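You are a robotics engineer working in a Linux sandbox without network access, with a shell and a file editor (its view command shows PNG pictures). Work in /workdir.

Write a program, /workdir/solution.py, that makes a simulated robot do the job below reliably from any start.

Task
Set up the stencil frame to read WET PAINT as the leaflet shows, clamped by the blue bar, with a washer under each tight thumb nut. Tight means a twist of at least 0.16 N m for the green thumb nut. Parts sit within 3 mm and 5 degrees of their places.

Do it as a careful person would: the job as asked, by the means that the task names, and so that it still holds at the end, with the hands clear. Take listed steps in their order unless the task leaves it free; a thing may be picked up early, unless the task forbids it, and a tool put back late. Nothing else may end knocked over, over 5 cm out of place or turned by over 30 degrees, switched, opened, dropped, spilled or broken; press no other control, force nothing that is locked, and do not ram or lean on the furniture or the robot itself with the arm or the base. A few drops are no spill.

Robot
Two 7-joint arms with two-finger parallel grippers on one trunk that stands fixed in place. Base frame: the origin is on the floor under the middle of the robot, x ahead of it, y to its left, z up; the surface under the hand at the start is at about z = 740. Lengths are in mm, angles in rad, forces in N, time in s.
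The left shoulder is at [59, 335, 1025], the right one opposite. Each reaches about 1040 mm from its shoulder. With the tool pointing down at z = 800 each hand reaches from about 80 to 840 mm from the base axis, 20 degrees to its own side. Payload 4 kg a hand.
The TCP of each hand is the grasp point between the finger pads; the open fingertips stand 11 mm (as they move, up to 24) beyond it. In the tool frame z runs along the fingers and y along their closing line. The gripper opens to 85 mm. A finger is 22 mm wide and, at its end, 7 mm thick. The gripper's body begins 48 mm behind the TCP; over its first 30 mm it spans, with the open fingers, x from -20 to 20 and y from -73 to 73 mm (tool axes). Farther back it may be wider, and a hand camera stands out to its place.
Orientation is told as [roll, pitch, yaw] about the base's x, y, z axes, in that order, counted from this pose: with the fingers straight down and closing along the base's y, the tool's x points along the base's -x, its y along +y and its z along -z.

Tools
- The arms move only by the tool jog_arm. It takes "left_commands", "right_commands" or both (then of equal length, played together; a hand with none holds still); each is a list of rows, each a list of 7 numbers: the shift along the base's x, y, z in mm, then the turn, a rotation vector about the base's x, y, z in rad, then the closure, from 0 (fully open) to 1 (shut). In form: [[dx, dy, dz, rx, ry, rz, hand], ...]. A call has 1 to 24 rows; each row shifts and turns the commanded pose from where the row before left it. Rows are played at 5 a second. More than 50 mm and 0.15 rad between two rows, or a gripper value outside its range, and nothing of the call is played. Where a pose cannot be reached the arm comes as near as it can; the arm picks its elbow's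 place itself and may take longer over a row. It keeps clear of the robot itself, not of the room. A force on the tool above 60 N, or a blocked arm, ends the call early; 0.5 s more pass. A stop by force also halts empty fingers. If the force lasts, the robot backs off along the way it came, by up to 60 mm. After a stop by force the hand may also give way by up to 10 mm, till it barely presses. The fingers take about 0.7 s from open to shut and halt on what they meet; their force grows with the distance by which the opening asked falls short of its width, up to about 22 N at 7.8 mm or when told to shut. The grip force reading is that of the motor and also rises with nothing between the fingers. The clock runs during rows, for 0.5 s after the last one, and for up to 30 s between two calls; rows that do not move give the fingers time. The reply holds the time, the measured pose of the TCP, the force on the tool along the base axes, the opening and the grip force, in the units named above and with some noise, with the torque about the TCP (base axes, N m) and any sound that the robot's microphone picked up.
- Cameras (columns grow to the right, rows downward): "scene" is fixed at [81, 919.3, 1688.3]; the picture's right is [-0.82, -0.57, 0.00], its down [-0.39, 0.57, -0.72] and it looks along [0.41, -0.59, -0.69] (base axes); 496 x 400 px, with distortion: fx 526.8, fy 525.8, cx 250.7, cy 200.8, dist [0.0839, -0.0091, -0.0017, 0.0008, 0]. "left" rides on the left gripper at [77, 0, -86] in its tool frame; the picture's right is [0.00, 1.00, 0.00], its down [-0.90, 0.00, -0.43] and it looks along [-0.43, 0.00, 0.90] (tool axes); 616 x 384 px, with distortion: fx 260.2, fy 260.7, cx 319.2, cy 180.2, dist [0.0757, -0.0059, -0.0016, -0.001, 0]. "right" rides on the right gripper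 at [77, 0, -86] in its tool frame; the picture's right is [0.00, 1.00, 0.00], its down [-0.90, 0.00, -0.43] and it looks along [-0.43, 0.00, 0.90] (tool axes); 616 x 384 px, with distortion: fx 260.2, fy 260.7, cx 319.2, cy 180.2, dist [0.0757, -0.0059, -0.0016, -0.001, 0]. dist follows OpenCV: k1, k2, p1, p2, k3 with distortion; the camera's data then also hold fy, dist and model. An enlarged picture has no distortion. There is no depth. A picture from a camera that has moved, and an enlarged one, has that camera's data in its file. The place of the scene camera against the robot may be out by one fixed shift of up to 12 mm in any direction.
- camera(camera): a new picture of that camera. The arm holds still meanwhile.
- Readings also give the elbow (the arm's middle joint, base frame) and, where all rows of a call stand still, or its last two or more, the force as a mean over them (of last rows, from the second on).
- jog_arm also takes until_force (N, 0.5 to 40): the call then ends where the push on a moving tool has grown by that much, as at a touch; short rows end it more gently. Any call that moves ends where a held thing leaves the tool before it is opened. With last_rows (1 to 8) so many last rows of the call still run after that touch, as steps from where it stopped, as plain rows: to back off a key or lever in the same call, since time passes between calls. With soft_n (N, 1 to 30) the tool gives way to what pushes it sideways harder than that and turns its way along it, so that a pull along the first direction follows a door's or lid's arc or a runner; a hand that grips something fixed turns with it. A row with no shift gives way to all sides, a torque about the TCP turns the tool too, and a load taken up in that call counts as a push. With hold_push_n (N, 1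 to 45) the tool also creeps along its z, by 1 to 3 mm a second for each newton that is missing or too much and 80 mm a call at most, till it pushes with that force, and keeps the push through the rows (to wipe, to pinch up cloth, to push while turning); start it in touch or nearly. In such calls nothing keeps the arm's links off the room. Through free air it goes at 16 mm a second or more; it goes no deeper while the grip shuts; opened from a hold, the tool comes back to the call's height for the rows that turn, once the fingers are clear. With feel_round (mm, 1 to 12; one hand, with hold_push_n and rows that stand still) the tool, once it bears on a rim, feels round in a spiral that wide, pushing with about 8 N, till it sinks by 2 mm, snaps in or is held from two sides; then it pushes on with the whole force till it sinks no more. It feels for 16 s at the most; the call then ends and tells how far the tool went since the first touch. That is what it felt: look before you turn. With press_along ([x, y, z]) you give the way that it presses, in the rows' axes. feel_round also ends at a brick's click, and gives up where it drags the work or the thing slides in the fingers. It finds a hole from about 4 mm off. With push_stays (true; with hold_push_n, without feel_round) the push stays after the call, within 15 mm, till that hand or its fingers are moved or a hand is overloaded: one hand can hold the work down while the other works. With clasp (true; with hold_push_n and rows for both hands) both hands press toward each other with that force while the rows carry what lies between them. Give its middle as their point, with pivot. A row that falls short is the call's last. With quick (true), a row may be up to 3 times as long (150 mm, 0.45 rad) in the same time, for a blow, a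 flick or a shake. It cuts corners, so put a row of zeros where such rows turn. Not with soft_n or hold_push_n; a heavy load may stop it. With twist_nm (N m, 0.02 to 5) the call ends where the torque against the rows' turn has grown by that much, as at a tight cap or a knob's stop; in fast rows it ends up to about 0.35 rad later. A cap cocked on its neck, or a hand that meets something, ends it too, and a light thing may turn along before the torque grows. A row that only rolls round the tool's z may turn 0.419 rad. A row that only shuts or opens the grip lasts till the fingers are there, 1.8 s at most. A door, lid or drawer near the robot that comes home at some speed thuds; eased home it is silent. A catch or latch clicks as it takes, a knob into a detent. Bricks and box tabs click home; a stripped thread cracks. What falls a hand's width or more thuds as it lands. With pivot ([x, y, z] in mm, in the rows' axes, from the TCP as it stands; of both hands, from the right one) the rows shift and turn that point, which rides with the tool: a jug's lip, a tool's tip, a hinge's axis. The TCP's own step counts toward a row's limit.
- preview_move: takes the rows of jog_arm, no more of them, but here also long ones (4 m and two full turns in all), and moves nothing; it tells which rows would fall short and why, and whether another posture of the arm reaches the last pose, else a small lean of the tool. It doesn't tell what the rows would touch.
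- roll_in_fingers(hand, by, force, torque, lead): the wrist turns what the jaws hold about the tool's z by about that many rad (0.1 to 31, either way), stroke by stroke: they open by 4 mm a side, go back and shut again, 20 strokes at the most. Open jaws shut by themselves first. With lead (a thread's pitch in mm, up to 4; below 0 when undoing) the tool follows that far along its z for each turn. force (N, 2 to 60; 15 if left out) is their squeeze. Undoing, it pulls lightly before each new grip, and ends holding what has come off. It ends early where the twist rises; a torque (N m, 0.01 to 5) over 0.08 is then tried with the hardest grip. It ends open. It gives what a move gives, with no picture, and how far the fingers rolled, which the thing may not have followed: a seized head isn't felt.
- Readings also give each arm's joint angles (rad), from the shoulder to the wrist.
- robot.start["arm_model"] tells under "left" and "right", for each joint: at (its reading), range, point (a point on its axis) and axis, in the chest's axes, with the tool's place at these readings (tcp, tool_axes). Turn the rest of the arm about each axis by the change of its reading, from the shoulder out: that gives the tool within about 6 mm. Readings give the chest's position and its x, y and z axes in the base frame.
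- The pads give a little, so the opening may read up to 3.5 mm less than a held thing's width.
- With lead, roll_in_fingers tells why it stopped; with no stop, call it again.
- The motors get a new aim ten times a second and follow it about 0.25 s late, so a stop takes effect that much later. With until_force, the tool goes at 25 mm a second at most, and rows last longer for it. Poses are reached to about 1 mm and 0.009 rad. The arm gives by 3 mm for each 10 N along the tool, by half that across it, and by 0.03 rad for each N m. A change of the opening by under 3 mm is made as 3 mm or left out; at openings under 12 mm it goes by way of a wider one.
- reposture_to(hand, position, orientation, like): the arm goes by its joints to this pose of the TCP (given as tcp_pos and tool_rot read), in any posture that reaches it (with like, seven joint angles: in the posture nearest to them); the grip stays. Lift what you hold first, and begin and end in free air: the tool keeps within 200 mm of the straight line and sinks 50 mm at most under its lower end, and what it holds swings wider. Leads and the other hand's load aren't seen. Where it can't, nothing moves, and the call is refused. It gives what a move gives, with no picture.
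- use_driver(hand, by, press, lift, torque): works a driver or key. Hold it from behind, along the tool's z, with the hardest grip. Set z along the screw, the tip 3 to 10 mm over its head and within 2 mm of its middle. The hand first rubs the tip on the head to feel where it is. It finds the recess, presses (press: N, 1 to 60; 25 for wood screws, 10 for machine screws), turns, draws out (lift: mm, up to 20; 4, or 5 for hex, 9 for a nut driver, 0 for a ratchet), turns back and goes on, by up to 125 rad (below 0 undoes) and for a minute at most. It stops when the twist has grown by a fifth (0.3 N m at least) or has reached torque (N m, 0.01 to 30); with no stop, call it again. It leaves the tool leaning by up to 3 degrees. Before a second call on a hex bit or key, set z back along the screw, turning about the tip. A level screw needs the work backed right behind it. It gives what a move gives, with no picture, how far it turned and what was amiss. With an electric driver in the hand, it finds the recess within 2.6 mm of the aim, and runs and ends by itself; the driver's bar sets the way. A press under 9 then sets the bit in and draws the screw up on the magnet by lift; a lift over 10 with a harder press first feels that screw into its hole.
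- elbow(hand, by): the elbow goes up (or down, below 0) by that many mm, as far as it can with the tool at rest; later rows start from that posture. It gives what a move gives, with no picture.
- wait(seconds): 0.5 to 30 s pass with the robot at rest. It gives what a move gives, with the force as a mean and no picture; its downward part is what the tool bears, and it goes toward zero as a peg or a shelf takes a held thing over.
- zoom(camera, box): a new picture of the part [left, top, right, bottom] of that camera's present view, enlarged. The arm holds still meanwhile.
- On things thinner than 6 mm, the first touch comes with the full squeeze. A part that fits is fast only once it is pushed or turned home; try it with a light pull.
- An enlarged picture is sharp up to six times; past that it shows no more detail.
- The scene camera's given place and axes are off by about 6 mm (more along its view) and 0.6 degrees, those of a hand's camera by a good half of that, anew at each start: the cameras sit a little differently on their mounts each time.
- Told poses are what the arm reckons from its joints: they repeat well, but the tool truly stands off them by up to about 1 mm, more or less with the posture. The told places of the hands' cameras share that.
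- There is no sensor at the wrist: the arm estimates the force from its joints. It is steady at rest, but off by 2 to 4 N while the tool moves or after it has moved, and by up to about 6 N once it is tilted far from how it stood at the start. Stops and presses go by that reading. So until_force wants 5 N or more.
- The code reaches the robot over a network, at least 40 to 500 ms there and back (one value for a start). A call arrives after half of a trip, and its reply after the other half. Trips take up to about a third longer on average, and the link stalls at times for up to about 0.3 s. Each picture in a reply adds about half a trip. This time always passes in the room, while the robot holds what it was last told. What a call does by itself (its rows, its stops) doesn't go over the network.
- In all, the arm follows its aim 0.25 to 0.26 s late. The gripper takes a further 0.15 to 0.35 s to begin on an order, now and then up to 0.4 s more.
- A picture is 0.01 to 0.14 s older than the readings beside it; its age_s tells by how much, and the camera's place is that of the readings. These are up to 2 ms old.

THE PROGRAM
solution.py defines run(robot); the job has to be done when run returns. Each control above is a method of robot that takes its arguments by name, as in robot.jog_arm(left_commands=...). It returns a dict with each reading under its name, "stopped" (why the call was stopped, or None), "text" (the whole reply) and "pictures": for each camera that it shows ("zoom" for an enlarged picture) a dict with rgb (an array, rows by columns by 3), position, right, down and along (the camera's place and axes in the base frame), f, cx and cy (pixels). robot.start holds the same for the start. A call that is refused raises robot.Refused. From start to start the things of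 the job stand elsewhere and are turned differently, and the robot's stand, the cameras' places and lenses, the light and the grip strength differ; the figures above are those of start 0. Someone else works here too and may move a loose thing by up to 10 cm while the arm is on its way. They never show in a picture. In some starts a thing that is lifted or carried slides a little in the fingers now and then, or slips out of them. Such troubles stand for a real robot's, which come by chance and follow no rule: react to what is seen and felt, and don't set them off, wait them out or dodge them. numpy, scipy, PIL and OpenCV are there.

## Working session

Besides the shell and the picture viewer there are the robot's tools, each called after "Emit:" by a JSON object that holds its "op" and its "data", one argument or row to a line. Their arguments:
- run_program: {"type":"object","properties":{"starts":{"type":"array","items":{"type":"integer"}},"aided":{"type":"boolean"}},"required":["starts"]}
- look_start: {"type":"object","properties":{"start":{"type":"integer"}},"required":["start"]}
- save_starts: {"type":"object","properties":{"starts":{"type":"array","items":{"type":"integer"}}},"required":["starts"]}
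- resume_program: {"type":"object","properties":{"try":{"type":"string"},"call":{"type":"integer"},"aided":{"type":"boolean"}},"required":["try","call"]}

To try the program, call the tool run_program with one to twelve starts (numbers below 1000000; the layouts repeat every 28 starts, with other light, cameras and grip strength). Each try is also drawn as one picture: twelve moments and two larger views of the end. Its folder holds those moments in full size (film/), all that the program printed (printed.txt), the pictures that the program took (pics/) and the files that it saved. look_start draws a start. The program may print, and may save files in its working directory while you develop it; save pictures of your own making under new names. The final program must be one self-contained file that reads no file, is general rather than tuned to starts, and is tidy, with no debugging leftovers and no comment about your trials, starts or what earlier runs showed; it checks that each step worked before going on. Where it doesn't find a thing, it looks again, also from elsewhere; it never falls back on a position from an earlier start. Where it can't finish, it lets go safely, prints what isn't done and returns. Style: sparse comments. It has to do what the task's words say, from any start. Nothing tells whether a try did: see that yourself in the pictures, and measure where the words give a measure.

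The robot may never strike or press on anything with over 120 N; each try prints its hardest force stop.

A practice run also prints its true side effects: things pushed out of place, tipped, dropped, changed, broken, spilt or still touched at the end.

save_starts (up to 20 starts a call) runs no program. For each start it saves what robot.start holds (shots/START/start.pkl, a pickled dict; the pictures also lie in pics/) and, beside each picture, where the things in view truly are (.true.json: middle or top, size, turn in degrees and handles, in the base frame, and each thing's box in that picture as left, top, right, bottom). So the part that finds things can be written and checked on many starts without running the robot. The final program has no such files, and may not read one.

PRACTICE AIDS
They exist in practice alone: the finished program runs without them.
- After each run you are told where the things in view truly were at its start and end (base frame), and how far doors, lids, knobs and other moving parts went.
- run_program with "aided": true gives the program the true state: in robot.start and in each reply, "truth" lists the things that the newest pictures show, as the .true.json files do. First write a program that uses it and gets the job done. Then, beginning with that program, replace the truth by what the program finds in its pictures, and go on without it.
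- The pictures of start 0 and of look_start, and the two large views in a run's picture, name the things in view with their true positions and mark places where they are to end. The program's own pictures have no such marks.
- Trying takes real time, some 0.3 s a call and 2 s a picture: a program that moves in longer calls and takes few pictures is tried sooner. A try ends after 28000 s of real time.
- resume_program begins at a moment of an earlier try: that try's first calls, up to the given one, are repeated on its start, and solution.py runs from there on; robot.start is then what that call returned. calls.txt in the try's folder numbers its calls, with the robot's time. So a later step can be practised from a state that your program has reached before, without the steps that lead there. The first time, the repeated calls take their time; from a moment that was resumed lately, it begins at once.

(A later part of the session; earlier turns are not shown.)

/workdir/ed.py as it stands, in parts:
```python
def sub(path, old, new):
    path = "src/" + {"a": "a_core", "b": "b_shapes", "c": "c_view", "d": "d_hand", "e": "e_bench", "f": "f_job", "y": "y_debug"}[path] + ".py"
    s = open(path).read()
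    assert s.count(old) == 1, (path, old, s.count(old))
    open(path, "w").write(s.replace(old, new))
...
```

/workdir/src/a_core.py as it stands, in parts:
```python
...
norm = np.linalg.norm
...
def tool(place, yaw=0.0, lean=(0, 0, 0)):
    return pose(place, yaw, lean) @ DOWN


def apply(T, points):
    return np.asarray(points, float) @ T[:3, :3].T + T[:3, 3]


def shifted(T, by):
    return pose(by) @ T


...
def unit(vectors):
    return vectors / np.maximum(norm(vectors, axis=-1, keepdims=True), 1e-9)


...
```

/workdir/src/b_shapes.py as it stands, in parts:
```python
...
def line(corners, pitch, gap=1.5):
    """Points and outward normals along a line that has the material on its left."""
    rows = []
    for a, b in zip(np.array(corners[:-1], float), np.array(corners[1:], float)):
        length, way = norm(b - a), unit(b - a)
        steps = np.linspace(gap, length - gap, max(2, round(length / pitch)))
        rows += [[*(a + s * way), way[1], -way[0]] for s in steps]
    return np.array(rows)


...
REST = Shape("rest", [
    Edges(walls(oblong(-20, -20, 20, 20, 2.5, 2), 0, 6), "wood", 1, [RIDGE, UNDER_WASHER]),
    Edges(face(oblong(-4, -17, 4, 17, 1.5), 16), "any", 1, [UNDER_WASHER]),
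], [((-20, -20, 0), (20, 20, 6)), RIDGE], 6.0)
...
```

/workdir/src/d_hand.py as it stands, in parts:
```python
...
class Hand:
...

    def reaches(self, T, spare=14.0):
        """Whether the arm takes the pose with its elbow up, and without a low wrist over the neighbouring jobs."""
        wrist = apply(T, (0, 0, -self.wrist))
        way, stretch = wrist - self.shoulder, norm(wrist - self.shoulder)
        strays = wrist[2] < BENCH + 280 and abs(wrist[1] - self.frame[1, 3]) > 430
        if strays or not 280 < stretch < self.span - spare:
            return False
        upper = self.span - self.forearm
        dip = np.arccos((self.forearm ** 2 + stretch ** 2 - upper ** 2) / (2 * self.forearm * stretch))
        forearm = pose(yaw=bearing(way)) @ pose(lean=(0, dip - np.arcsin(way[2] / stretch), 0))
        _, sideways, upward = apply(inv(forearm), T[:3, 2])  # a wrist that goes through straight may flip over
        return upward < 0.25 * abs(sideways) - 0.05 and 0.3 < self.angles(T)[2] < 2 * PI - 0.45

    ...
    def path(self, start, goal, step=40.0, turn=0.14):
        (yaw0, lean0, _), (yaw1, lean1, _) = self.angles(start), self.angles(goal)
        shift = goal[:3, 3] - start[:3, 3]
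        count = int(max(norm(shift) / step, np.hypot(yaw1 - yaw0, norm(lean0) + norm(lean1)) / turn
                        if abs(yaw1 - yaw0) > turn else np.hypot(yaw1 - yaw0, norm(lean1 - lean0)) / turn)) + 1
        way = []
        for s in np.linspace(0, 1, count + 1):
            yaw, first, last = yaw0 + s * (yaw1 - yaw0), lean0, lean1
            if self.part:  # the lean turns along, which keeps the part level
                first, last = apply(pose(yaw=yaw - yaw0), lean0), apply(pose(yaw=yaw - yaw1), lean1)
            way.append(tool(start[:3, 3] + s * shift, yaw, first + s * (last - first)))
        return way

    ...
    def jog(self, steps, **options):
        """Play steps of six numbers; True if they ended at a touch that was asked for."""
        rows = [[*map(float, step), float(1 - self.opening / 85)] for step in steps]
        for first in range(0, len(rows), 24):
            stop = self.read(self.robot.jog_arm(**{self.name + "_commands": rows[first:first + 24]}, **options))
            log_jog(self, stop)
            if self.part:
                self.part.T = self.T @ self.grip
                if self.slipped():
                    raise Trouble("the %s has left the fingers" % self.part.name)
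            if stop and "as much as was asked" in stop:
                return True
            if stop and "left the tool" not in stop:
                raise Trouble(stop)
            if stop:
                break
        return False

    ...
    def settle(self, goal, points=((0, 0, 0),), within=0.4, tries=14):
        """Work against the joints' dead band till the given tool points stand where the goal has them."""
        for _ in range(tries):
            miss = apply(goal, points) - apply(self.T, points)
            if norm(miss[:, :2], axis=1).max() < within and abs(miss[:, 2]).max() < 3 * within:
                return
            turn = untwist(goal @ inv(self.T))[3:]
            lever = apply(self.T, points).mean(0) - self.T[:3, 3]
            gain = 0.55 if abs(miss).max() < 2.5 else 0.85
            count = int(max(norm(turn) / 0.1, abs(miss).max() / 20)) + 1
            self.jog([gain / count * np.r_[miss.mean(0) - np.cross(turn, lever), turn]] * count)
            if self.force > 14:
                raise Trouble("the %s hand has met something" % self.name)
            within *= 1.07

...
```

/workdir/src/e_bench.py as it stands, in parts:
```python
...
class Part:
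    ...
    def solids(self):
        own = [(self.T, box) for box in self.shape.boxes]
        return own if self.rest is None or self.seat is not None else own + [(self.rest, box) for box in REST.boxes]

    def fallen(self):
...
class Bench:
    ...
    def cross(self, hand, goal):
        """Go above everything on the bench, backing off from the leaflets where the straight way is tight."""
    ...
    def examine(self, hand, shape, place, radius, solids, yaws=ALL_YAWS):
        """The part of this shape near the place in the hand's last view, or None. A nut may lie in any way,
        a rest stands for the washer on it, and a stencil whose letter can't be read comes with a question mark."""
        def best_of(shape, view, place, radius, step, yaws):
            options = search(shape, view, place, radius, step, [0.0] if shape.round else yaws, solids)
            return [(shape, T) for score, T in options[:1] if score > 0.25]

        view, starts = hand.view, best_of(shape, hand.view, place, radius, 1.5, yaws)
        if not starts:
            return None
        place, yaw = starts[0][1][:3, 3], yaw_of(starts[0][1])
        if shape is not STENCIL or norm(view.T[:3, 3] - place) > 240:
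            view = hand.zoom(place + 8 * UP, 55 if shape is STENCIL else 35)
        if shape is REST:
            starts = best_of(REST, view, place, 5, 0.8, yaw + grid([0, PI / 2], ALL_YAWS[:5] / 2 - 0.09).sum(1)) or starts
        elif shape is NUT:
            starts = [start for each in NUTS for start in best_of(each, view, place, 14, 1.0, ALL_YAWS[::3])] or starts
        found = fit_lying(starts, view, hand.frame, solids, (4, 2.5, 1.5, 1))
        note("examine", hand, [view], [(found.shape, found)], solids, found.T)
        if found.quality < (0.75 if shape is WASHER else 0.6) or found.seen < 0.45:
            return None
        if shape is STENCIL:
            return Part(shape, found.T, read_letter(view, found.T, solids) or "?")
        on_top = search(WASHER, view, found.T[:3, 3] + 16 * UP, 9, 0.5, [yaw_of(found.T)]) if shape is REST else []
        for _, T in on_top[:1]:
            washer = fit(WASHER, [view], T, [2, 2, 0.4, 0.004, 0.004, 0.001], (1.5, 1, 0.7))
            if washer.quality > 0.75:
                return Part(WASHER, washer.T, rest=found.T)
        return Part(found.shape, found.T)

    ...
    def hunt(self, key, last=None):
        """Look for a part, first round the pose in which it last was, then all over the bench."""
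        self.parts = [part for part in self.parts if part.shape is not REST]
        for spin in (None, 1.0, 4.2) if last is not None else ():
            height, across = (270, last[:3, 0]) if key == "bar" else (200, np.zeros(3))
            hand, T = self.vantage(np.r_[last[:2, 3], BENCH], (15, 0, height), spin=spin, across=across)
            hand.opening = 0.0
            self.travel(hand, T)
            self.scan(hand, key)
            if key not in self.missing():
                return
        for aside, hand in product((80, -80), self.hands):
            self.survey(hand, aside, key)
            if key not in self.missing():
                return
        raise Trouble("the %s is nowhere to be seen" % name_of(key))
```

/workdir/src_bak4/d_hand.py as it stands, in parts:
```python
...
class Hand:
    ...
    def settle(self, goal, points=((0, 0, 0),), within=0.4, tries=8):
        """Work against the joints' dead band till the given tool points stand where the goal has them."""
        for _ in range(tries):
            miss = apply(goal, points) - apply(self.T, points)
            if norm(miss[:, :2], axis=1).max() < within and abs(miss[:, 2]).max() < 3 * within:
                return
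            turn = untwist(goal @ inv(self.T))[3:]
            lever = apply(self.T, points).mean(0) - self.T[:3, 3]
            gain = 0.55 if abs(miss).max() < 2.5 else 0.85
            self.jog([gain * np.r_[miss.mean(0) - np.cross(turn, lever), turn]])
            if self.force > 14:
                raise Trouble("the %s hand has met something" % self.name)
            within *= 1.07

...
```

```bash
cd /workdir && cat src/f_job.py; cat src/y_debug.py; cat ed.py mk.sh
```

```text
# ---------------------------------------------------------------- doing the job

# pinch: the gripped point; beyond: how far the fingertips pass it; floor: the least height of their corners;
# swings: the tool's leans about the closing line, the best first. The fingertips ride up over a washer on a bare
# top, so that is taken with the corners of a steeply leaning hand.
Handling = namedtuple("Handling", "width opening pinch beyond floor yaws swings")
SWINGS, LOW_SWING, HIGH_SWING = (0, -0.1, 0.1, -0.2, 0.2, -0.35, 0.35, -0.5, 0.5), -0.62, 1.0
HANDLING = {
    "stencil": Handling(2.0, 14.0, (0, LIP_V, 10), 5.5, 4.5, (0, PI), SWINGS),
    "bar": Handling(15.0, 27.0, (0, 0, 8), 3.5, 4.0, (0, PI), SWINGS[:3]),
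    "washer": Handling(20.0, 31.0, (0, 0, 1), 4.5, -8.0, (-PI / 2, PI / 2), SWINGS),
    "bare washer": Handling(19.0, 27.0, (0, 0, 0), 9.4, 1.0, ALL_YAWS[::3], (HIGH_SWING,)),
    "nut": Handling(25.6, 38.0, (0, 0, 11), 7.0, 3.0, ALL_YAWS[::6], SWINGS),
    "nut on its side": Handling(25.6, 38.0, (0, 0, 13), 7.0, 3.0, (0, PI), (HIGH_SWING, 0.75, 0.5, 0.25, 0, -0.25)),
    "nut on its top": Handling(25.6, 38.0, (0, 0, 5), 10.5, 2.5, ALL_YAWS[::3], (HIGH_SWING, 0.85)),
}
# The points that have to meet their pins.
HOLES = {"stencil": [(-10, PIN_V, 0), (10, PIN_V, 0), (0, LIP_V, 0)], "bar": [(-STUD_U, 0, 0), (STUD_U, 0, 0)],
         "washer": [(0, 0, 0)], "nut": [(0, 0, 0)]}
BAR_TOP, NUT_START = FRAME_TOP + 14, STUD_TOP - 10
NUT_SEAT = BAR_TOP + 2
NUT_WAIT = NUT_SEAT + 1  # a nut that bears alone levers the bar's other end up
SNUG, TIGHT, FIRM = 0.1, 0.21, 0.36
TRIES = 10
Plan = namedtuple("Plan", "cost hand grasp grip")


@lru_cache(maxsize=None)
def grasps(kind):
    """Tool poses in the part's axes: cost, the pose to close at, and the pose that the pads then give."""
    how = HANDLING[kind]
    skews = (0, -0.25, 0.25) if kind == "washer" else (0,)
    shifts = {"stencil": (0, -6, 6), "bar": (0, -15, 15)}.get(kind, (0,))
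    sides = (0, -3.5, 3.5) if kind in ("stencil", "bar") else (0,)
    cants = (0, -0.07, 0.07, -0.14, 0.14) if kind == "stencil" else (0,)
    tips = grid([-11, 11], [-how.opening / 2 - 5, how.opening / 2 + 5], [tip_reach(how.opening)])
    back = DOWN @ pose((0, 0, how.beyond - tip_reach(how.width)))
    options = []
    for yaw, skew, shift, side, swing, cant in product(how.yaws, skews, shifts, sides, how.swings, cants):
        pinch = pose(np.add(how.pinch, (shift, 0, 0)), yaw + skew)
        grasp, square = pinch @ pose((0, side, 0), lean=(cant, swing, 0)) @ back, pinch @ pose(lean=(0, swing, 0)) @ back
        lift = max(0, how.floor - apply(grasp, tips)[:, 2].min())
        cost = 60 * abs(swing - how.swings[0]) + 250 * abs(cant) + 40 * abs(skew) + 1.5 * abs(shift) + 3.5 * abs(side)
        options.append((cost, raised(grasp, lift), raised(square, lift)))
    return sorted(options, key=lambda option: option[0])


def righted(shape, grip):
    """The least tilt to which a tipped nut can be swung above the bench, and the tool's pose for it."""
    swung = [tool((0, 0, 0), lean=(0, swing, 0)) for swing in np.linspace(LOW_SWING, HIGH_SWING, 19)]
    return cheapest([(tilt_of(T @ grip @ shape.edges[0].lie), T) for T in swung])


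def turned(seat, shape):
    """The poses in the frame that are as good as this one."""
    count = {"stencil": 1, "bar": 2}.get(shape.name, 12)
    return [seat @ pose(yaw=2 * PI * k / count) for k in range(count)]


def lean_limit(shape):
    return HIGH_SWING + 0.15 if shape is WASHER else 0.3


def cheapest(options):
    return min(options, key=lambda option: option[0], default=None)


class Job(Bench):
    def __init__(self, robot):
        super().__init__(robot)
        self.steps = [(letter, pose((PITCH * (slot - 4), 0, FRAME_TOP))) for slot, letter in enumerate(TEXT)]
        self.steps.append(("bar", pose((0, STUD_V, FRAME_TOP + 2))))
        self.steps += [(key, pose((u, STUD_V, z))) for key, z in (("washer", BAR_TOP), ("nut", NUT_START))
                       for u in (-STUD_U, STUD_U)]
        self.setbacks, self.tried, self.frame_lost, self.dice = 0, [], False, np.random.default_rng(0)
        self.failures = (Trouble, robot.Refused, ValueError)

    def open_steps(self, count=None):
        taken = [(part.key, part.seat) for part in self.parts if part.seat is not None]
        return [(key, seat) for key, seat in self.steps[:count] if not any(key == k and apart(seat, s) < 1 for k, s in taken)]

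    # -------- choosing how to take a part

    def whim(self):
        """A cost that varies the choices after a setback."""
        return self.dice.uniform(0, 10 * max(0, self.setbacks - 1))

    def seat_for(self, hand, shape, grip, seat):
        """The cost and the pose of the best way to bring a part to its seat with this grip, or None."""
        options = []
        for option in turned(seat, shape):
            T = hand.frame @ option @ inv(grip)
            if (lean_of(T) < lean_limit(shape) and hand.reaches(T, 20) and hand.reaches(raised(T, 45), 20)
                    and self.leaflets.gap(apply(T, hand_points(0))) > 5):
                # The camera should be over free pins, over the frame when at a stud, and away from the other hand.
                toward = (inv(hand.frame) @ T)[0, 0]
                cost = {"stencil": -4 * toward, "bar": -10 * hand.side * T[1, 0]}.get(
                    shape.name, 30 + 30 * toward * np.sign(seat[0, 3]))
                options.append((cost + abs(hand.angles(T)[2] - PI), option))
        return cheapest(options)

    def plan(self, part, seat):
        """The best way to grip the part where it lies, or None."""
        how, best = HANDLING[part.kind], None
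        body, fingers = hand_points(how.opening), finger_points(how.opening)
        points, span = (np.vstack([fingers, body]), 160) if how.swings[0] else (fingers, 60)
        near = [solid for solid in self.obstacles(part) if box_gap(apply(part.T, how.pinch), *solid) < span]
        for base, grasp, square in grasps(part.kind):
            if best and base > best.cost + 10:
                break
            T = part.T @ grasp
            hands = [hand for hand in self.hands if hand.reaches(T) and hand.reaches(raised(T, 50))]
            headroom = self.leaflets.gap(apply(T, body)) if hands else 0
            if headroom < 5:
                continue
            room = min([box_gap(apply(T, points), *solid).min() for solid in near], default=9)
            if room < 1 and part.rest is None and not part.fallen():
                continue
            base += max(0, 20 - headroom) + 7 * max(0, 4 - room)
            for hand in hands:
                onward = (50 * righted(part.shape, inv(square))[0],) if part.tipped else self.seat_for(hand, part.shape, inv(square), seat)
                cost = base + (onward[0] if onward else 120) + apart(hand.T, T) / 100 + self.whim()
                cost += 30 * sum(each is hand and offset(T, tried) < 15 for each, tried in self.tried)
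                cost += 8 * abs(how.swings[0] * np.cos(hand.angles(T)[2]))  # a steep lean suits the arm best sideways
                if (onward or part.rest is None) and (best is None or cost < best.cost):
                    best = Plan(cost, hand, grasp, inv(square))
        return best

    # -------- taking

    def confirm(self, hand, part):
        """Look at the part from just above it; a part that has gone is struck off."""
        view, solids = hand.look(), self.seated_solids(part.shape)
        if part.shape is BAR or part.fallen():
            spread = freedom(part.shape, True)
            if part.shape is BAR:  # only its middle shows
                spread = [0.01, 3, 2 if part.fallen() else 0.6, 0.004, 0.004, 0.01]
            found = fit(part.shape, [view], part.T, spread, (6, 4, 2, 1.5), solids)
            note("confirm", hand, [view], [(part.shape, found)], solids, found.T)
            now = Part(part.shape, found.T, part.key) if found.quality > 0.6 else None
        else:
            shape, guess = (NUT if part.tipped else part.shape, part.T) if part.rest is None else (REST, part.rest)
            yaws = yaw_of(guess) + np.radians(np.arange(-12, 13, 3))
            now = self.examine(hand, shape, np.r_[guess[:2, 3], BENCH], 14 if part.tipped else 9, solids, yaws)
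        if now is None or now.key not in (part.key, "?") or now.kind != part.kind or abs(yaw_of(inv(now.T) @ part.T)) > 0.3:
            self.lose(part)
            if now:
                self.record(now)
            raise Trouble("the %s isn't as it was" % part.name)
        part.shape, part.T, part.rest = now.shape, now.T, now.rest

    def pick(self, part, plan):
        hand, how = plan.hand, HANDLING[part.kind]
        hand.opening = how.opening
        self.travel(hand, raised(part.T @ plan.grasp, 45))
        self.confirm(hand, part)
        goal = part.T @ plan.grasp
        hand.move(raised(goal, 18))
        hand.settle(raised(goal, 18), [(0, 0, 20)], within=0.7, tries=3)
        if hand.move(goal, step=6, until_force=8) and hand.T[2, 3] > goal[2, 3] + 2.5:
            self.lose(part)
            raise Trouble("the fingers came down on something beside the %s" % part.name)
        if part.kind == "bare washer":
            hand.jog([np.r_[0, 0, -1.0, 0, 0, 0]] * 8, until_force=6)
        hand.open(0.0)
        log("  pick", show(inv(goal) @ hand.T), hand.width)
        if not 0.5 * how.width < hand.width < how.width + 2.5:
            hand.open(how.opening)
            self.lose(part)
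            raise Trouble("the fingers missed the %s" % part.name)
        off = apply(inv(hand.T) @ part.T, how.pinch) - apply(plan.grip, how.pinch)
        grip = shifted(plan.grip, off * (1, 0, 1))  # along their closing line the pads centre the part
        hand.part, hand.grip, hand.held_width = part, grip, hand.width
        hand.rise(12)

    def way_out(self, part, seat, limit):
        """The slide over the bench that best brings the part to where it can be gripped, if it costs under the limit."""
        if limit < 10 or part.rest is not None or part.fallen():
            return None
        rim = apply(part.T, box_points(part.shape.boxes[0], 12))
        rim = rim[rim[:, 2] > part.T[2, 3] + 1]
        near = [solid for solid in self.obstacles(part) if box_gap(rim, *solid).min() < 210]
        options = []
        for length, angle in product((15, *range(30, 200, 20)), np.radians(np.arange(0, 360, 15))):
            shift = length * np.array([np.cos(angle), np.sin(angle), 0])
            swept = np.vstack([rim + s * shift for s in np.linspace(15 / length, 1, length // 10)])
            room = min([box_gap(swept, *solid).min() for solid in near], default=9)
            options.append((length / 2 + 15 * max(0, 8 - room) + 10 * max(0, -self.leaflets.gap(swept)) + self.whim(), shift))
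        best, home = (limit, None), part.T
        for cost, shift in sorted(options, key=lambda option: option[0]):
            if cost < best[0]:
                part.T = shifted(home, 0.85 * shift)
                plan = self.plan(part, seat)
                if plan and cost + plan.cost < best[0]:
                    best = cost + plan.cost, shift
        part.T = home
        return best[1]

    def drag(self, part, shift):
        """Slide a part under the shut fingertips."""
        top = (0, 0, part.shape.boxes[0][1][2])
        middle = apply(part.T, top)
        hand, T = self.vantage(middle, (0, 0, tip_reach(0)), room=6)
        log("DRAG", shift, hand.name, show(T @ DOWN))
        hand.opening = 0.0
        self.travel(hand, raised(T, 55))
        self.confirm(hand, part)
        T = shifted(T, apply(part.T, top) - middle)
        T = raised(T, middle[2] - apply(T, finger_points(0))[:, 2].min())
        self.lose(part)
        if not hand.move(raised(T, 7), step=15, until_force=8) and hand.jog([np.r_[0, 0, -1.0, 0, 0, 0]] * 14, until_force=6):
            log("  touch", hand.T[2, 3] - T[2, 3], hand.force)
            count = int(norm(shift) / 6)
            hand.jog([np.r_[shift / count, 0, 0, 0]] * count)
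            part.T = shifted(part.T, shift)
        hand.rise(30)

    # -------- measuring what is held

    def see_grip(self, hand, views, solids=()):
        """Measure how the part sits in the fingers."""
        shape, best = hand.part.shape, None
        pads = inv(hand.grip) @ pose((0, 0, 18))
        reaches = {"bar": (10, 7, 4, 2.5, 1.5, 1), "stencil": (5, 3, 2, 1.2, 1)}.get(shape.name, (3, 2, 1.2, 0.8, 0.6))
        for x, z, swing in ((0, 0, 0), (-4, 0, 0), (4, 0, 0), (0, 5, 0), (0, 0, -0.25), (0, 0, 0.25), (-9, 0, 0), (9, 0, 0)):
            start = hand.T @ hand.grip @ pads @ pose((x, 0, z), lean=(0, swing * (0.15 if shape is BAR else 1), 0)) @ inv(pads)
            found = fit(shape, views, start, [4, 0.03 if shape is STENCIL else 0.5, 1.5, 0.002, 0.1, 0.01], reaches, solids, pads)
            if best is None or found.quality > best.quality + 0.03:
                best = found
            if best.quality > 0.85:
                break
        note("grip", hand, views, [(shape, best)], solids, inv(pads) @ inv(hand.grip) @ inv(hand.T) @ best.T @ pads)
        if best.quality < 0.55:
            raise Trouble("the %s doesn't sit well in the fingers" % hand.part.name)
        hand.grip = inv(hand.T) @ best.T

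    def measure(self, hand):
        """The frame's pose, with the grip measured in the same pictures."""
        part, views = hand.part, [hand.look()]
        load = [(hand.T @ hand.grip, np.array(box) + [[-2], [2]]) for box in part.shape.boxes]
        frame = self.see_frame(hand, views, load, lengthwise=part.shape is not BAR)
        if part.shape is BAR:  # the other hand sees one end; its views are shifted to agree on the frame
            helper = self.other(hand)
            ends = self.see_stud(helper)
            agree = frame @ inv(self.see_frame(helper, ends, load))
            for view in ends:
                view.T, view.fingers = agree @ view.T, [(agree @ T, box) for T, box in view.fingers]
            views += ends
        elif part.shape is not STENCIL:
            views = [hand.zoom(apply(hand.T @ hand.grip, (0, 0, 8 * (part.shape is NUT))), 19)]
        self.see_grip(hand, views, self.seated_solids(STENCIL) if part.shape is STENCIL else [])
        return frame

    def near_stud(self, hand):
        studs = apply(hand.frame, [(u, STUD_V, STUD_TOP) for u in (-STUD_U, STUD_U)])
        return studs[(hand.side * studs[:, 1]).argmax()]

    def watch_stud(self, hand):
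        hand.opening = 0.0
        self.fly(hand, self.vantage(self.near_stud(hand), (22, 0, 80), [hand], across=hand.frame[:3, 0])[1])

    def see_stud(self, hand):
        return [hand.look(), hand.zoom(self.near_stud(hand), 38)]

    # -------- checking a seat

    def hover(self, shape, seat):
        """Bring a hand over a seat as if to grip the part in it; returns the hand and the seat as it is turned."""
        grip = inv(grasps(shape.name)[0][2])
        options = []
        for hand in self.hands:
            option = self.seat_for(hand, shape, grip, seat)
< truncated lines 274-342 >
                raise Trouble("the %s has turned too far in the fingers" % hand.part.name)
            level = abs(miss[:, 2]).max() < (2.5 if hand.part.shape is BAR else 1.3)
            if level and norm(miss[:, :2], axis=1).max() < within * (1 + 0.25 * attempt):
                return goal
            if abs(miss).max() > 3:
                hand.move(goal, step=10, turn=0.04, until_force=12)
            hand.settle(goal, apply(hand.grip, holes))
            if within > 1.5:
                return goal
        raise Trouble("the %s won't line up" % hand.part.name)

    def insert(self, hand, seat):
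        part, holes = hand.part, HOLES[hand.part.shape.name]
        is_bar = part.shape is BAR
        above = raised(seat, (PIN_TOP if part.shape is STENCIL else STUD_TOP) + (6 if is_bar else 2.2) - seat[2, 3])
        # A stencil comes down a little way off its neighbour, till it is past the neighbour's lip.
        aside = sum(3 * np.sign(seat[0, 3] - other.seat[0, 3]) for other in self.seated(STENCIL)
                    if part.shape is STENCIL and apart(seat, other.seat) < 1.5 * PITCH)
        high = shifted(above, (aside, 0, 10))
        self.travel(hand, hand.frame @ raised(high, max(0, CRUISE + 12 * is_bar - BENCH - high[2, 3])) @ inv(hand.grip))
        if is_bar:
            self.watch_stud(self.other(hand))
        hand.move(raised(self.line_up(hand, high, 9), -10), step=4, until_force=7)
        for _ in range(4):
            goal = self.line_up(hand, above, 0.55)
            drop = above[2, 3] - seat[2, 3] + (-2.5 if is_bar else 0.3)
            touched = hand.jog([np.r_[0, 0, -drop / 6, 0, 0, 0]] * 6, until_force=7)
            if part.shape is STENCIL:
                if self.sits(hand, part, seat):
                    return
            else:
                miss = apply(inv(self.measure(hand)) @ hand.T @ hand.grip, holes) - apply(seat, holes)
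                log("  down", touched, np.round(miss, 2).tolist())
                if miss[:, 2].max() < (15 if is_bar else 5.5) and abs(miss[:, :2]).max() < 3.5:
                    return
            hand.rise(goal[2, 3] + 2 - hand.T[2, 3])
        raise Trouble("the %s won't go on" % part.name)

    def release(self, hand, seat):
        """Let go, and look whether the part has stayed in its seat."""
        part = hand.part
        part.T = hand.T @ hand.grip
        self.lose(part)
        hand.open(HANDLING[part.shape.name].opening)
        if part.shape is NUT:
            self.roll(hand, seat, 2 * PI * (NUT_START - NUT_WAIT))
            seat = raised(seat, NUT_WAIT - NUT_START)
        hand.rise(32)
        if not self.check(part, seat, hand):
            raise Trouble("the %s isn't in its seat" % part.name)
        self.lost.remove(part)

    def free_spot(self, part):
        """The nearest bare place beside the frame that both hands reach."""
        frame = self.hands[0].frame
        spots = np.array([spot for spot in grid(np.arange(280, 680, 15), frame[1, 3] + np.arange(-300, 300, 15), [BENCH])
                          if all(norm(spot + (0, 0, 330) - hand.shoulder) < hand.span - 60 for hand in self.hands)])
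        outline = box_points(((-202, -8, 0), (202, 8, 0)), 20) if part.shape is BAR else brim(circle(0, 0, 42, 16), 0)[:, :3]
        points = (spots[:, None] + outline @ frame[:3, :3].T).reshape(-1, 3)
        room = np.min([box_gap(points, *solid) for solid in self.obstacles(part)], axis=0).reshape(len(spots), -1).min(1)
        cost = norm(spots - part.T[:3, 3], axis=1) + 100 * np.maximum(0, 25 - room)
        return pose(spots[cost.argmin()], yaw_of(frame))

    def set_down(self, hand):
        """Lay the held part on a free place: a washer on its rest, a tipped nut as upright as can be."""
        part = hand.part
        place = self.free_spot(part) if part.rest is None else raised(part.rest, 16)
        level, points = inv(hand.grip), np.vstack([finger_points(hand.width), hand.load(), hand_points(hand.width)])
        if part.tipped:
            level = righted(part.shape, hand.grip)[1]
            level = shifted(level, -np.r_[apply(level @ hand.grip, (0, 0, 0))[:2], apply(level, points)[:, 2].min() + 6])

        def cost(T):
            room = min(box_gap(apply(T, points), *solid).min() for solid in self.obstacles(part))
            cramped = part.rest is None and min(room, self.headroom(hand, T)) < 5
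            return (100 * (not hand.reaches(raised(T, 30))) + 50 * cramped
                    + abs(hand.angles(T)[2] - hand.angles(hand.T)[2]) / 4 + 2 * abs(T[1, 1]) * (part.shape is STENCIL))

        count = 2 if part.shape is BAR or part.rest is not None else 16
        goal = min((place @ pose(yaw=2 * PI * k / count) @ level for k in range(count)), key=cost)
        log("SET", part.kind, show(goal @ DOWN), cost(goal))
        self.travel(hand, raised(goal, 16))
        hand.move(raised(goal, -1), step=5, until_force=7)
        self.lose(part)
        hand.open(HANDLING[part.kind].opening)
        hand.rise(40)

    # -------- the nuts

    def roll(self, hand, seat, by, torque=TIGHT):
        """Turn the nut between the open fingers down its stud; True if it has reached the torque."""
        stud = (hand.frame @ seat)[:2, 3]
        for _ in range(8):
            hand.settle(tool((*stud, hand.T[2, 3]), yaw_of(hand.T @ DOWN)), within=0.6, tries=4)
            reply = self.robot.roll_in_fingers(hand=hand.name, by=float(min(by, 31)), lead=1.0, torque=torque)
            stop, by = hand.read(reply), by - reply["fingers rolled"]
            log("  roll", torque, stop, reply["fingers rolled"], np.round(hand.T[:2, 3] - stud, 1), hand.width)
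            if stop and "torque asked for" in stop:
                return True
            if stop and "nothing" in stop:
                raise Trouble("the nut isn't between the fingers")
            if by < 0.5:
                break
        return False

    def screw(self, nut, torque):
        """Turn a nut that is on its stud down to the torque; with none, to just short of its washer."""
        hand, seat = self.hover(NUT, nut.seat)
        at = self.see_seated(hand, nut, seat)
        if at is None:
            self.lose(nut)
            raise Trouble("the nut isn't on its stud")
        height, end = np.clip(at[2, 3], NUT_SEAT, NUT_START), NUT_SEAT if torque else NUT_WAIT
        goal = raised(hand.frame @ seat @ grasps("nut")[0][2], height - seat[2, 3])
        hand.settle(raised(goal, 24), within=0.7, tries=4)
        if hand.move(goal, step=6, until_force=8) and hand.T[2, 3] > goal[2, 3] + 2.5:
            raise Trouble("the fingers came down on the nut")
        reached = self.roll(hand, seat, max(1, 2 * PI * (height - end + (3 if torque else 0))), torque or TIGHT)
        for _ in range(3 if torque == TIGHT else 0):  # the torque is only estimated, so go well past it
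            self.roll(hand, seat, 1.2, FIRM)
        hand.rise(32)
        at = self.see_seated(hand, nut, raised(seat, end - seat[2, 3]))
        if at is None or at[2, 3] > end + 1.8 or (torque and not reached):
            raise Trouble("the nut isn't down tight")
        nut.seat = raised(seat, end - seat[2, 3])
        return True

    # -------- the steps

    def relocate_frame(self):
        hand = min(self.hands, key=lambda each: 1000 * bool(each.part) - each.side * each.frame[1, 3])
        found = self.find_frame(hand)
        for each in self.hands:
            each.frame = found
        self.frame_moved(hand, found)
        self.frame_lost = False

    def note_slips(self):
        for hand in self.hands:
            if hand.part and hand.slipped():
                self.lose(hand.part)
                hand.part = None

    def recover(self):
        """Get back to a known bench, and to empty hands unless it is only the frame that has moved."""
        self.note_slips()
        if self.frame_lost:
            self.relocate_frame()
            if not self.lost:
                return
        for hand in self.hands:
            if hand.part:
                self.set_down(hand)
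        while self.lost:
            part = self.lost[-1]
            seats = [seat for key, seat in self.open_steps()
                     if key == part.key and apart(self.hands[0].frame @ seat, part.T) < 30]
            if part.key in self.missing() and not any(self.check(part, seat) for seat in seats):
                self.hunt(part.key, part.T)
            self.lost.pop()

    def fetch(self, key, seat):
        """Take a part for the seat; returns the hand that holds it, or None if the part had to be slid first."""
        if not self.loose(key):
            self.hunt(key)
        options = [(self.plan(part, seat), part) for part in self.loose(key)]
        goal = self.hands[0].frame @ seat
        plan, part = min(options, key=lambda o: (o[0].cost if o[0] else 400) + apart(o[1].T, goal) / 10)
        log("PLAN", part.name, show(part.T), plan and (round(plan.cost), plan.hand.name, show(plan.grasp @ DOWN)))
        shift = self.way_out(part, seat, plan.cost - 90 if plan else 400)
        if shift is not None:
            self.drag(part, shift)
            return None
        if plan is None:
            self.lose(part)
            raise Trouble("the %s is out of reach" % part.name)
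        self.tried.append((plan.hand, part.T @ plan.grasp))
        self.pick(part, plan)
        return plan.hand

    def place(self, count):
        """Work on the first open seat; True once so many seats are filled."""
        for key, seat in self.open_steps(count)[:1]:
            hand = next((each for each in self.hands if each.part), None) or self.fetch(key, seat)
            option = hand and hand.part.key == key and not hand.part.tipped and self.seat_for(hand, hand.part.shape, hand.grip, seat)
            if option:
                self.insert(hand, option[1])
                self.release(hand, option[1])
        return not self.open_steps(count)

    def turn_nut(self, index, torque):
        if not self.place(len(self.steps)):
            return False
        nut = sorted(self.seated(NUT), key=lambda part: part.seat[0, 3])[index]
        return (not torque and nut.seat[2, 3] < NUT_WAIT + 0.5) or self.screw(nut, torque)

    def prepare(self, hand):
        if not hand.calibrated:
            self.calibrate(hand)
        self.survey(hand)
        return True

    def persist(self, step, *details):
        """Repeat a step till it has worked, looking again after each setback."""
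        reason = "it keeps going wrong"
        for attempt in range(TRIES):
            self.setbacks = attempt
            try:
                self.recover()
                if step(*details):
                    return
            except self.failures as trouble:
                log_trouble(trouble)
                reason, self.frame_lost = trouble, self.frame_lost or isinstance(trouble, FrameLost)
        raise Trouble(reason)

    def stand_back(self):
        self.note_slips()
        for action, hand in product((self.set_down, Hand.let_go, self.park), self.hands):
            if hand.part or action == self.park:
                with suppress(*self.failures):
                    action(hand)

    def run(self):
        try:
            for hand in self.hands:
                self.persist(self.prepare, hand)
            dump(self)
            for count in range(1, len(self.steps) + 1):
                self.persist(self.place, count)
            for index, torque in ((0, 0), (1, 0), (1, SNUG), (0, TIGHT), (1, TIGHT), (0, TIGHT)):
                self.persist(self.turn_nut, index, torque)
        except Trouble as trouble:
            left = ["placing the " + name_of(key) for key, _ in self.open_steps()] + ["tightening the nuts"]
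            print("Stopped: %s. Not done: %s." % (trouble, ", ".join(left)))
        self.stand_back()


def run(robot):
    Job(robot).run()

import pickle, time
_N = [0]
def show(T):
    x = untwist(T)
    return "(%.1f %.1f %.1f | %.2f %.2f %.2f)" % (*x[:3], *np.degrees(yaw_and_lean(T)[1][:2]), np.degrees(yaw_of(T)))
def note(tag, hand, views, items, solids, T):
    _N[0] += 1
    print("  #%d %s %s %s %s" % (_N[0], tag, hand.name[0] if hand else "", " ".join("%s q%.2f s%.2f" % (s.name, f.quality, f.seen) for s, f in items), show(T)), flush=True)
    ims = []
    for view in views:
        im = view.picture["rgb"].copy()
        for shape, f in items:
            home = view.T
            view.T = home @ f.mount
            for e in shape.edges:
                P = view.outline(e, f.T)[0]
                for x, y in view.project(P[view.shows(P, solids)]):
                    im[int(round(y)), int(round(x))] = (255, 0, 0)
            view.T = home
        ims.append(im[:384])
    cv2.imwrite("n%03d.jpg" % _N[0], np.hstack(ims)[..., ::-1], [cv2.IMWRITE_JPEG_QUALITY, 92])
    pickle.dump(([(v.picture, v.T, v.tool, v.tint, v.fingers) for v in views], [(s.name, f.T) for s, f in items], solids), open("n%03d.pkl" % _N[0], "wb"))
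def log(*a):
    print(*a, flush=True)

def dump(job):
    hands = [{k: v for k, v in vars(h).items() if k not in ("robot", "view", "part")} for h in job.hands]
    parts = [(p.shape.name, p.T, p.key, p.rest) for p in job.parts]
    pickle.dump((hands, parts, vars(job.leaflets), [(c.view.picture, c.view.T, c.view.tint, c.paper, c.shown) for c in job.charts]), open("state.pkl", "wb"))


def log_jog(hand, stop):
    if lean_of(hand.T) > 0.55 or hand.flipped: print("   steep", hand.name, show(hand.T @ DOWN), hand.debug, flush=True)
    if hand.part and (hand.slipped() or (stop and "as much as was asked" not in stop) or abs(hand.width - hand.held_width) > 0.7):
        at = hand.T @ hand.grip
        print("HELD", hand.part.name, "width", hand.width, "of", hand.held_width, "at", np.round(at[:3, 3], 1), "before", np.round(hand.part.T[:3, 3], 1), stop, flush=True)
    elif stop and "as much as was asked" not in stop:
        print("STOP", stop, flush=True)
def log_trouble(trouble):
    print("TROUBLE", type(trouble).__name__, trouble, flush=True)
    if not isinstance(trouble, Trouble):
        import traceback; traceback.print_exc()
def log_read(hand, reply):
    hand.debug = (reply[hand.name + "_joint angles"], reply[hand.name + "_elbow"])
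def sub(path, old, new):
    path = "src/" + {"a": "a_core", "b": "b_shapes", "c": "c_view", "d": "d_hand", "e": "e_bench", "f": "f_job", "y": "y_debug"}[path] + ".py"
    s = open(path).read()
    assert s.count(old) == 1, (path, old, s.count(old))
    open(path, "w").write(s.replace(old, new))
def between(path, start, end, new):
    path = "src/" + {"a": "a_core", "b": "b_shapes", "c": "c_view", "d": "d_hand", "e": "e_bench", "f": "f_job", "y": "y_debug"}[path] + ".py"
    s = open(path).read()
    assert s.count(start) == 1, (path, start, s.count(start))
    i = s.index(start); j = s.index(end, i)
    open(path, "w").write(s[:i] + new + s[j:])
cd /workdir; cat src/[a-f]_*.py src/y_debug.py > solution.py; python -m py_compile solution.py
```

```bash
cd /workdir && sed -n 262,348p src/f_job.py; cat rep.py
```

```text
    def see_stud(self, hand):
        return [hand.look(), hand.zoom(self.near_stud(hand), 38)]

    # -------- checking a seat

    def hover(self, shape, seat):
        """Bring a hand over a seat as if to grip the part in it; returns the hand and the seat as it is turned."""
        grip = inv(grasps(shape.name)[0][2])
        options = []
        for hand in self.hands:
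            option = self.seat_for(hand, shape, grip, seat)
            if option:
                T = raised(hand.frame @ option[1] @ inv(grip), 32)
                options.append((option[0] + apart(hand.T, T) / 40 + norm(T[:3, 3] - hand.shoulder) / 20, hand, T, option[1]))
        if not options:
            raise Trouble("no hand reaches the %s's seat" % shape.name)
        _, hand, T, seat = cheapest(options)
        hand.opening = HANDLING[shape.name].opening
        self.travel(hand, T)
        return hand, seat

    def see_seated(self, hand, part, seat):
        """The pose in the frame of a part that is in or near its seat, or None."""
        shape = part.shape
        views = self.see_stud(hand) if shape is BAR else [hand.look()]
        frame = self.see_frame(hand, views, [(hand.frame @ seat, box) for box in shape.boxes])
        solids = [solid for other in self.seated(shape) if other is not part for solid in other.solids()]
        about, starts = np.eye(4), [seat]
        if shape is STENCIL:  # one that has missed its pins lies on them, sloping down to its lip
            about, spread = pose((0, LIP_V, 0)), [1.5, 0.7, 0.2, 0.06, 0.004, 0.03]
            starts.append(seat @ about @ pose(lean=(0.1, 0, 0)) @ inv(about))
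            solids += [(frame @ seat @ pose((u, PIN_V, 0)), ((-2.5, -2.5, 0), (2.5, 2.5, 8))) for u in (-10, 10)]
        else:
            spread = {"bar": [1, 1, 0.6, 0.004, 0.002, 0.004], "washer": [1.5, 1.5, 0.2, 0.01, 0.01, 0.001],
                      "nut": [0.1, 0.1, 3, 0.01, 0.01, 0.001]}[shape.name]
            solids += [(frame, box) for box in FRAME.boxes[2:]]
            if shape is not BAR:
                views = [hand.zoom(apply(frame @ seat, (0, 0, 8 * (shape is NUT))), 22)]
            if shape is NUT:
                starts += [raised(seat, z - seat[2, 3]) for z in (NUT_SEAT, NUT_START)]
        found = max((fit(shape, views, frame @ start, spread, (3, 2, 1.5, 1), solids, about) for start in starts),
                    key=lambda option: option.quality)
        note("seated", hand, views, [(shape, found)], solids, inv(seat) @ inv(frame) @ found.T)
        return inv(frame) @ found.T if found.quality > 0.6 else None

    def sits(self, hand, part, seat):
        """Look whether the part is in its seat; of the bar, the end near the hand."""
        at, holes = self.see_seated(hand, part, seat), HOLES[part.shape.name]
        if at is None:
            return False
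        miss = apply(at, holes) - apply(seat, holes)
        if part.shape is BAR:
            miss = miss[[norm(apply(hand.frame @ seat, holes) - hand.T[:3, 3], axis=1).argmin()]]
        log("  sits", np.round(miss, 2).tolist())
        return abs(miss[:, :2]).max() < 2.7 and miss[:, 2].max() < (5 if part.shape is BAR else 3.5)

    def check(self, part, seat, hand=None):
        """Look at the seat, with the given hand from where it stands; a part that is in it is recorded as seated."""
        if part.shape is BAR:
            for each in self.hands:
                self.watch_stud(each)
        elif hand is None:
            hand, seat = self.hover(part.shape, seat)
        if not all(self.sits(each, part, seat) for each in (self.hands if part.shape is BAR else [hand])):
            return False
        part.seat, part.T = seat, self.hands[0].frame @ seat
        self.parts = [known for known in self.parts if known is not part] + [part]
        return True

    # -------- putting

    def line_up(self, hand, seat, within):
        """Bring the held part to a pose in the frame, looking till it is there."""
        holes = HOLES[hand.part.shape.name]
        for attempt in range(5):
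            frame = self.measure(hand)
            miss = apply(inv(frame) @ hand.T @ hand.grip, holes) - apply(seat, holes)
            log("  miss", np.round(miss, 2).tolist())
            goal = frame @ seat @ inv(hand.grip)
            if lean_of(goal) > lean_limit(hand.part.shape) + 0.15 or not hand.reaches(goal, 3):
                raise Trouble("the %s has turned too far in the fingers" % hand.part.name)
            level = abs(miss[:, 2]).max() < (2.5 if hand.part.shape is BAR else 1.3)
            if level and norm(miss[:, :2], axis=1).max() < within * (1 + 0.25 * attempt):
                return goal
            if abs(miss).max() > 3:
                hand.move(goal, step=10, turn=0.04, until_force=12)
import sys,glob,re,cv2,numpy as np,os
run=sys.argv[1]; dirs=sorted(glob.glob(f"runs/{run}_start*"),key=lambda d:int(d.split("start")[1]))
ims=[]
for d in dirs:
    print("==",d)
    for l in open(d+"/printed.txt"):
        if re.search("TROUBLE|HELD|STOP|DRAG|RECORD|SET|Stopped|UNWIND|Error",l): print("  ",l.rstrip()[:190])
    fs=sorted(glob.glob(d+"/film/*"))
    im=cv2.imread(d+"/film.png")[600:,72:568].copy(); cv2.putText(im,d.split("start")[1],(5,25),0,0.9,(0,255,0),2); ims.append(im)
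while len(ims)%4: ims.append(ims[0]*0)
cv2.imwrite("/tmp/a.jpg",np.vstack([np.hstack(ims[i:i+4]) for i in range(0,len(ims),4)]))
```

```bash
cd /workdir && ls runs | tail -12; grep -n "TROUBLE\|STOP\|HELD\|DRAG\|SET\|PLAN" runs/045_start15/printed.txt | cut -c1-220
```

```text
043_start9
044_start11
044_start12
044_start13
044_start8
045_start14
045_start15
045_start16
045_start17
045_start18
045_start19
045_start20
23:PLAN W stencil (735.7 30.6 740.0 | 0.01 -0.13 -82.03) (3, 'left', '(0.0 -37.0 28.8 | 0.00 0.00 180.00)')
41:PLAN E stencil (725.8 299.4 740.2 | -0.10 0.02 -90.94) (-1, 'left', '(0.0 -37.0 28.8 | 0.00 0.00 180.00)')
59:PLAN T stencil (731.6 91.0 739.8 | -0.06 -0.02 -85.35) (0, 'left', '(0.0 -37.0 28.8 | 0.00 0.00 180.00)')
77:PLAN blank stencil (754.8 157.8 740.1 | -0.07 0.06 -103.81) (-1, 'left', '(0.0 -37.0 28.8 | 0.00 0.00 180.00)')
95:PLAN P stencil (859.7 487.7 739.8 | 2.01 -0.81 54.99) (189, 'left', '(-8.9 -34.5 32.5 | -8.02 -28.65 -0.00)')
96:DRAG [-86.93332437 -23.29371406   0.        ] left (850.5 485.8 764.0 | 4.29 -22.51 131.10)
100:PLAN P stencil (775.5 464.4 740.3 | 0.08 0.26 53.95) (10, 'left', '(-3.7 -37.0 30.5 | -0.00 -11.46 180.00)')
118:PLAN A stencil (738.3 -57.0 739.0 | -1.44 -1.22 135.40) (45, 'right', '(1.8 -34.4 31.2 | -8.02 5.73 180.00)')
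121:HELD A stencil width 2.0 of 2.7 at [735.9 -55.1 745.4] before [734.1 -55.5 739.5] None
122:HELD A stencil width 2.0 of 2.7 at [736.1 -53.8 797.4] before [735.9 -55.1 745.4] None
123:HELD A stencil width 2.0 of 2.7 at [672.6  16.7 795.8] before [736.1 -53.8 797.4] None
124:HELD A stencil width 2.0 of 2.7 at [655.7  45.6 793.9] before [672.6  16.7 795.8] None
125:HELD A stencil width 2.0 of 2.7 at [650.2  53.3 794. ] before [655.7  45.6 793.9] None
126:HELD A stencil width 2.0 of 2.7 at [643.8  65.6 793. ] before [650.2  53.3 794. ] None
127:TROUBLE Trouble the right arm can't reach the pose
128:SET stencil (587.0 -108.2 772.8 | -5.73 0.05 -90.54) 0.2948307346995726
129:HELD A stencil width 2.0 of 2.7 at [643.9  65.7 797. ] before [643.8  65.6 793. ] None
130:HELD A stencil width 2.0 of 2.7 at [ 549.3 -109.7  792. ] before [643.9  65.7 797. ] None
131:HELD A stencil width 2.0 of 2.7 at [ 549.1 -110.7  755.4] before [ 549.3 -109.7  792. ] None
132:HELD A stencil width 2.0 of 2.7 at [ 551.4 -109.9  746.2] before [ 549.1 -110.7  755.4] stopped in row 5 (right hand): the force on the tool changed by as much as was asked; the commanded pose now lies on the row's l
136:PLAN A stencil (550.8 -110.8 744.2 | 16.15 0.20 90.73) (-1, 'right', '(0.0 -37.0 28.8 | 0.00 0.00 180.00)')
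154:PLAN I stencil (732.1 241.8 740.1 | -0.19 0.03 -86.19) (1, 'left', '(0.0 -37.0 28.8 | 0.00 0.00 180.00)')
172:PLAN N stencil (750.8 390.0 740.4 | -0.20 -0.14 -61.85) (0, 'left', '(0.0 -37.0 28.8 | 0.00 0.00 180.00)')
190:PLAN T stencil (739.7 -169.2 740.6 | -0.29 -0.03 -114.58) (3, 'right', '(0.0 -37.0 28.8 | 0.00 0.00 180.00)')
211:PLAN bar (500.2 162.4 740.0 | 0.01 -0.02 97.75) (-5, 'left', '(0.0 0.0 28.8 | 0.00 0.00 180.00)')
232:PLAN washer (631.6 438.5 755.9 | 0.09 -0.00 63.92) (2, 'left', '(0.0 0.0 20.6 | 0.00 0.00 -90.00)')
250:PLAN washer (593.1 -77.4 755.5 | -0.00 0.02 102.70) (5, 'right', '(0.0 0.0 20.6 | 0.00 0.00 90.00)')
268:PLAN nut (498.7 432.0 740.5 | -0.06 0.04 0.00) (3, 'left', '(0.0 0.0 27.8 | 0.00 0.00 60.00)')
289:PLAN nut (622.5 -157.4 740.0 | 0.06 -0.09 0.00) (5, 'right', '(0.0 0.0 27.8 | 0.00 0.00 60.00)')
```

```bash
cd /workdir && rm -rf src_bak6 && cp -r src src_bak6 && cat > e1.py <<'EOF'
from ed import *
sub("d", '''    def reaches(self, T, spare=14.0):
        """Whether the arm takes the pose with its elbow up, and without a low wrist over the neighbouring jobs."""
        wrist = apply(T, (0, 0, -self.wrist))
        way, stretch = wrist - self.shoulder, norm(wrist - self.shoulder)
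''', '''    def stretch(self, T):
        return norm(apply(T, (0, 0, -self.wrist)) - self.shoulder)

    def reaches(self, T, spare=14.0):
        """Whether the arm takes the pose with its elbow up, and without a low wrist over the neighbouring jobs."""
        wrist = apply(T, (0, 0, -self.wrist))
        way, stretch = wrist - self.shoulder, self.stretch(T)
''')
sub("d", '''        way = []
        for s in''', '''        way, most = [], max(self.span - 14, self.stretch(start), self.stretch(goal))
        for s in''')
sub("d", '''            way.append(tool(start[:3, 3] + s * shift, yaw, first + s * (last - first)))
''', '''            T = tool(start[:3, 3] + s * shift, yaw, first + s * (last - first))
            way.append(shifted(T, unit(self.shoulder - T[:3, 3]) * (1.15, 1.15, 0) * max(0, self.stretch(T) - most)))
''')
sub("d", '''        rows = [[*map(float, step), float(1 - self.opening / 85)] for step in steps]
''', '''        rows = []
        for step in steps:
            count = int(max(norm(step[:3]) / 48, norm(step[3:]) / 0.146)) + 1
            rows += [[*map(float, step / count), float(1 - self.opening / 85)]] * count
''')
sub("d", '''            count = int(max(norm(turn) / 0.1, abs(miss).max() / 20)) + 1
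            self.jog([gain / count * np.r_[miss.mean(0) - np.cross(turn, lever), turn]] * count)
''', '''            self.jog([gain * np.r_[miss.mean(0) - np.cross(turn, lever), turn]])
''')
sub("e", '''        self.parts = [part for part in self.parts if part.shape is not REST]
''', '''        if key == "washer":  # a rest that seemed empty gets another look
            self.parts = [part for part in self.parts if part.shape is not REST]
''')
sub("e", "if washer.quality > 0.75:", "if washer.quality > 0.55:")
sub("e", '''        return own if self.rest is None or self.seat is not None else own + [(self.rest, box) for box in REST.boxes]
''', '''        return own if self.rest is None else own + [(self.rest, box) for box in REST.boxes]
''')
sub("f", '''        part.seat, part.T = seat, self.hands[0].frame @ seat
        self.parts = [known for known in self.parts if known is not part] + [part]
''', '''        if part.rest is not None:
            self.parts.append(Part(REST, part.rest))
        part.seat, part.T, part.rest = seat, self.hands[0].frame @ seat, None
        self.parts = [known for known in self.parts if known is not part] + [part]
''')
EOF
python e1.py && sh mk.sh && cat t9.py | head -40
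```

```text
from tb import *
import tb
old = lambda self, T, spare=14.0: 280 < norm(apply(T, (0, 0, -self.wrist)) - self.shoulder) < self.span - spare and 0.3 < self.angles(T)[2] < 2 * PI - 0.45
new = Hand.reaches
for path in sorted(glob.glob("runs/026_start*/state.pkl")) + sorted(glob.glob("runs/034_start*/state.pkl")):
    out = []
    for f in (old, new):
        Hand.reaches = f
        job = state(path); row = []
        for key, seat in job.steps:
            if not job.loose(key): continue
            plan, part = min([(job.plan(p, seat), p) for p in job.loose(key)], key=lambda o: (o[0].cost if o[0] else 400) + apart(o[1].T, job.hands[0].frame @ seat) / 10)
            row.append(plan and round(plan.cost))
            part.seat = seat; part.T = job.hands[0].frame @ seat
        out.append(row)
    print(path, out[0], "SAME" if out[0] == out[1] else out[1], flush=True)
```

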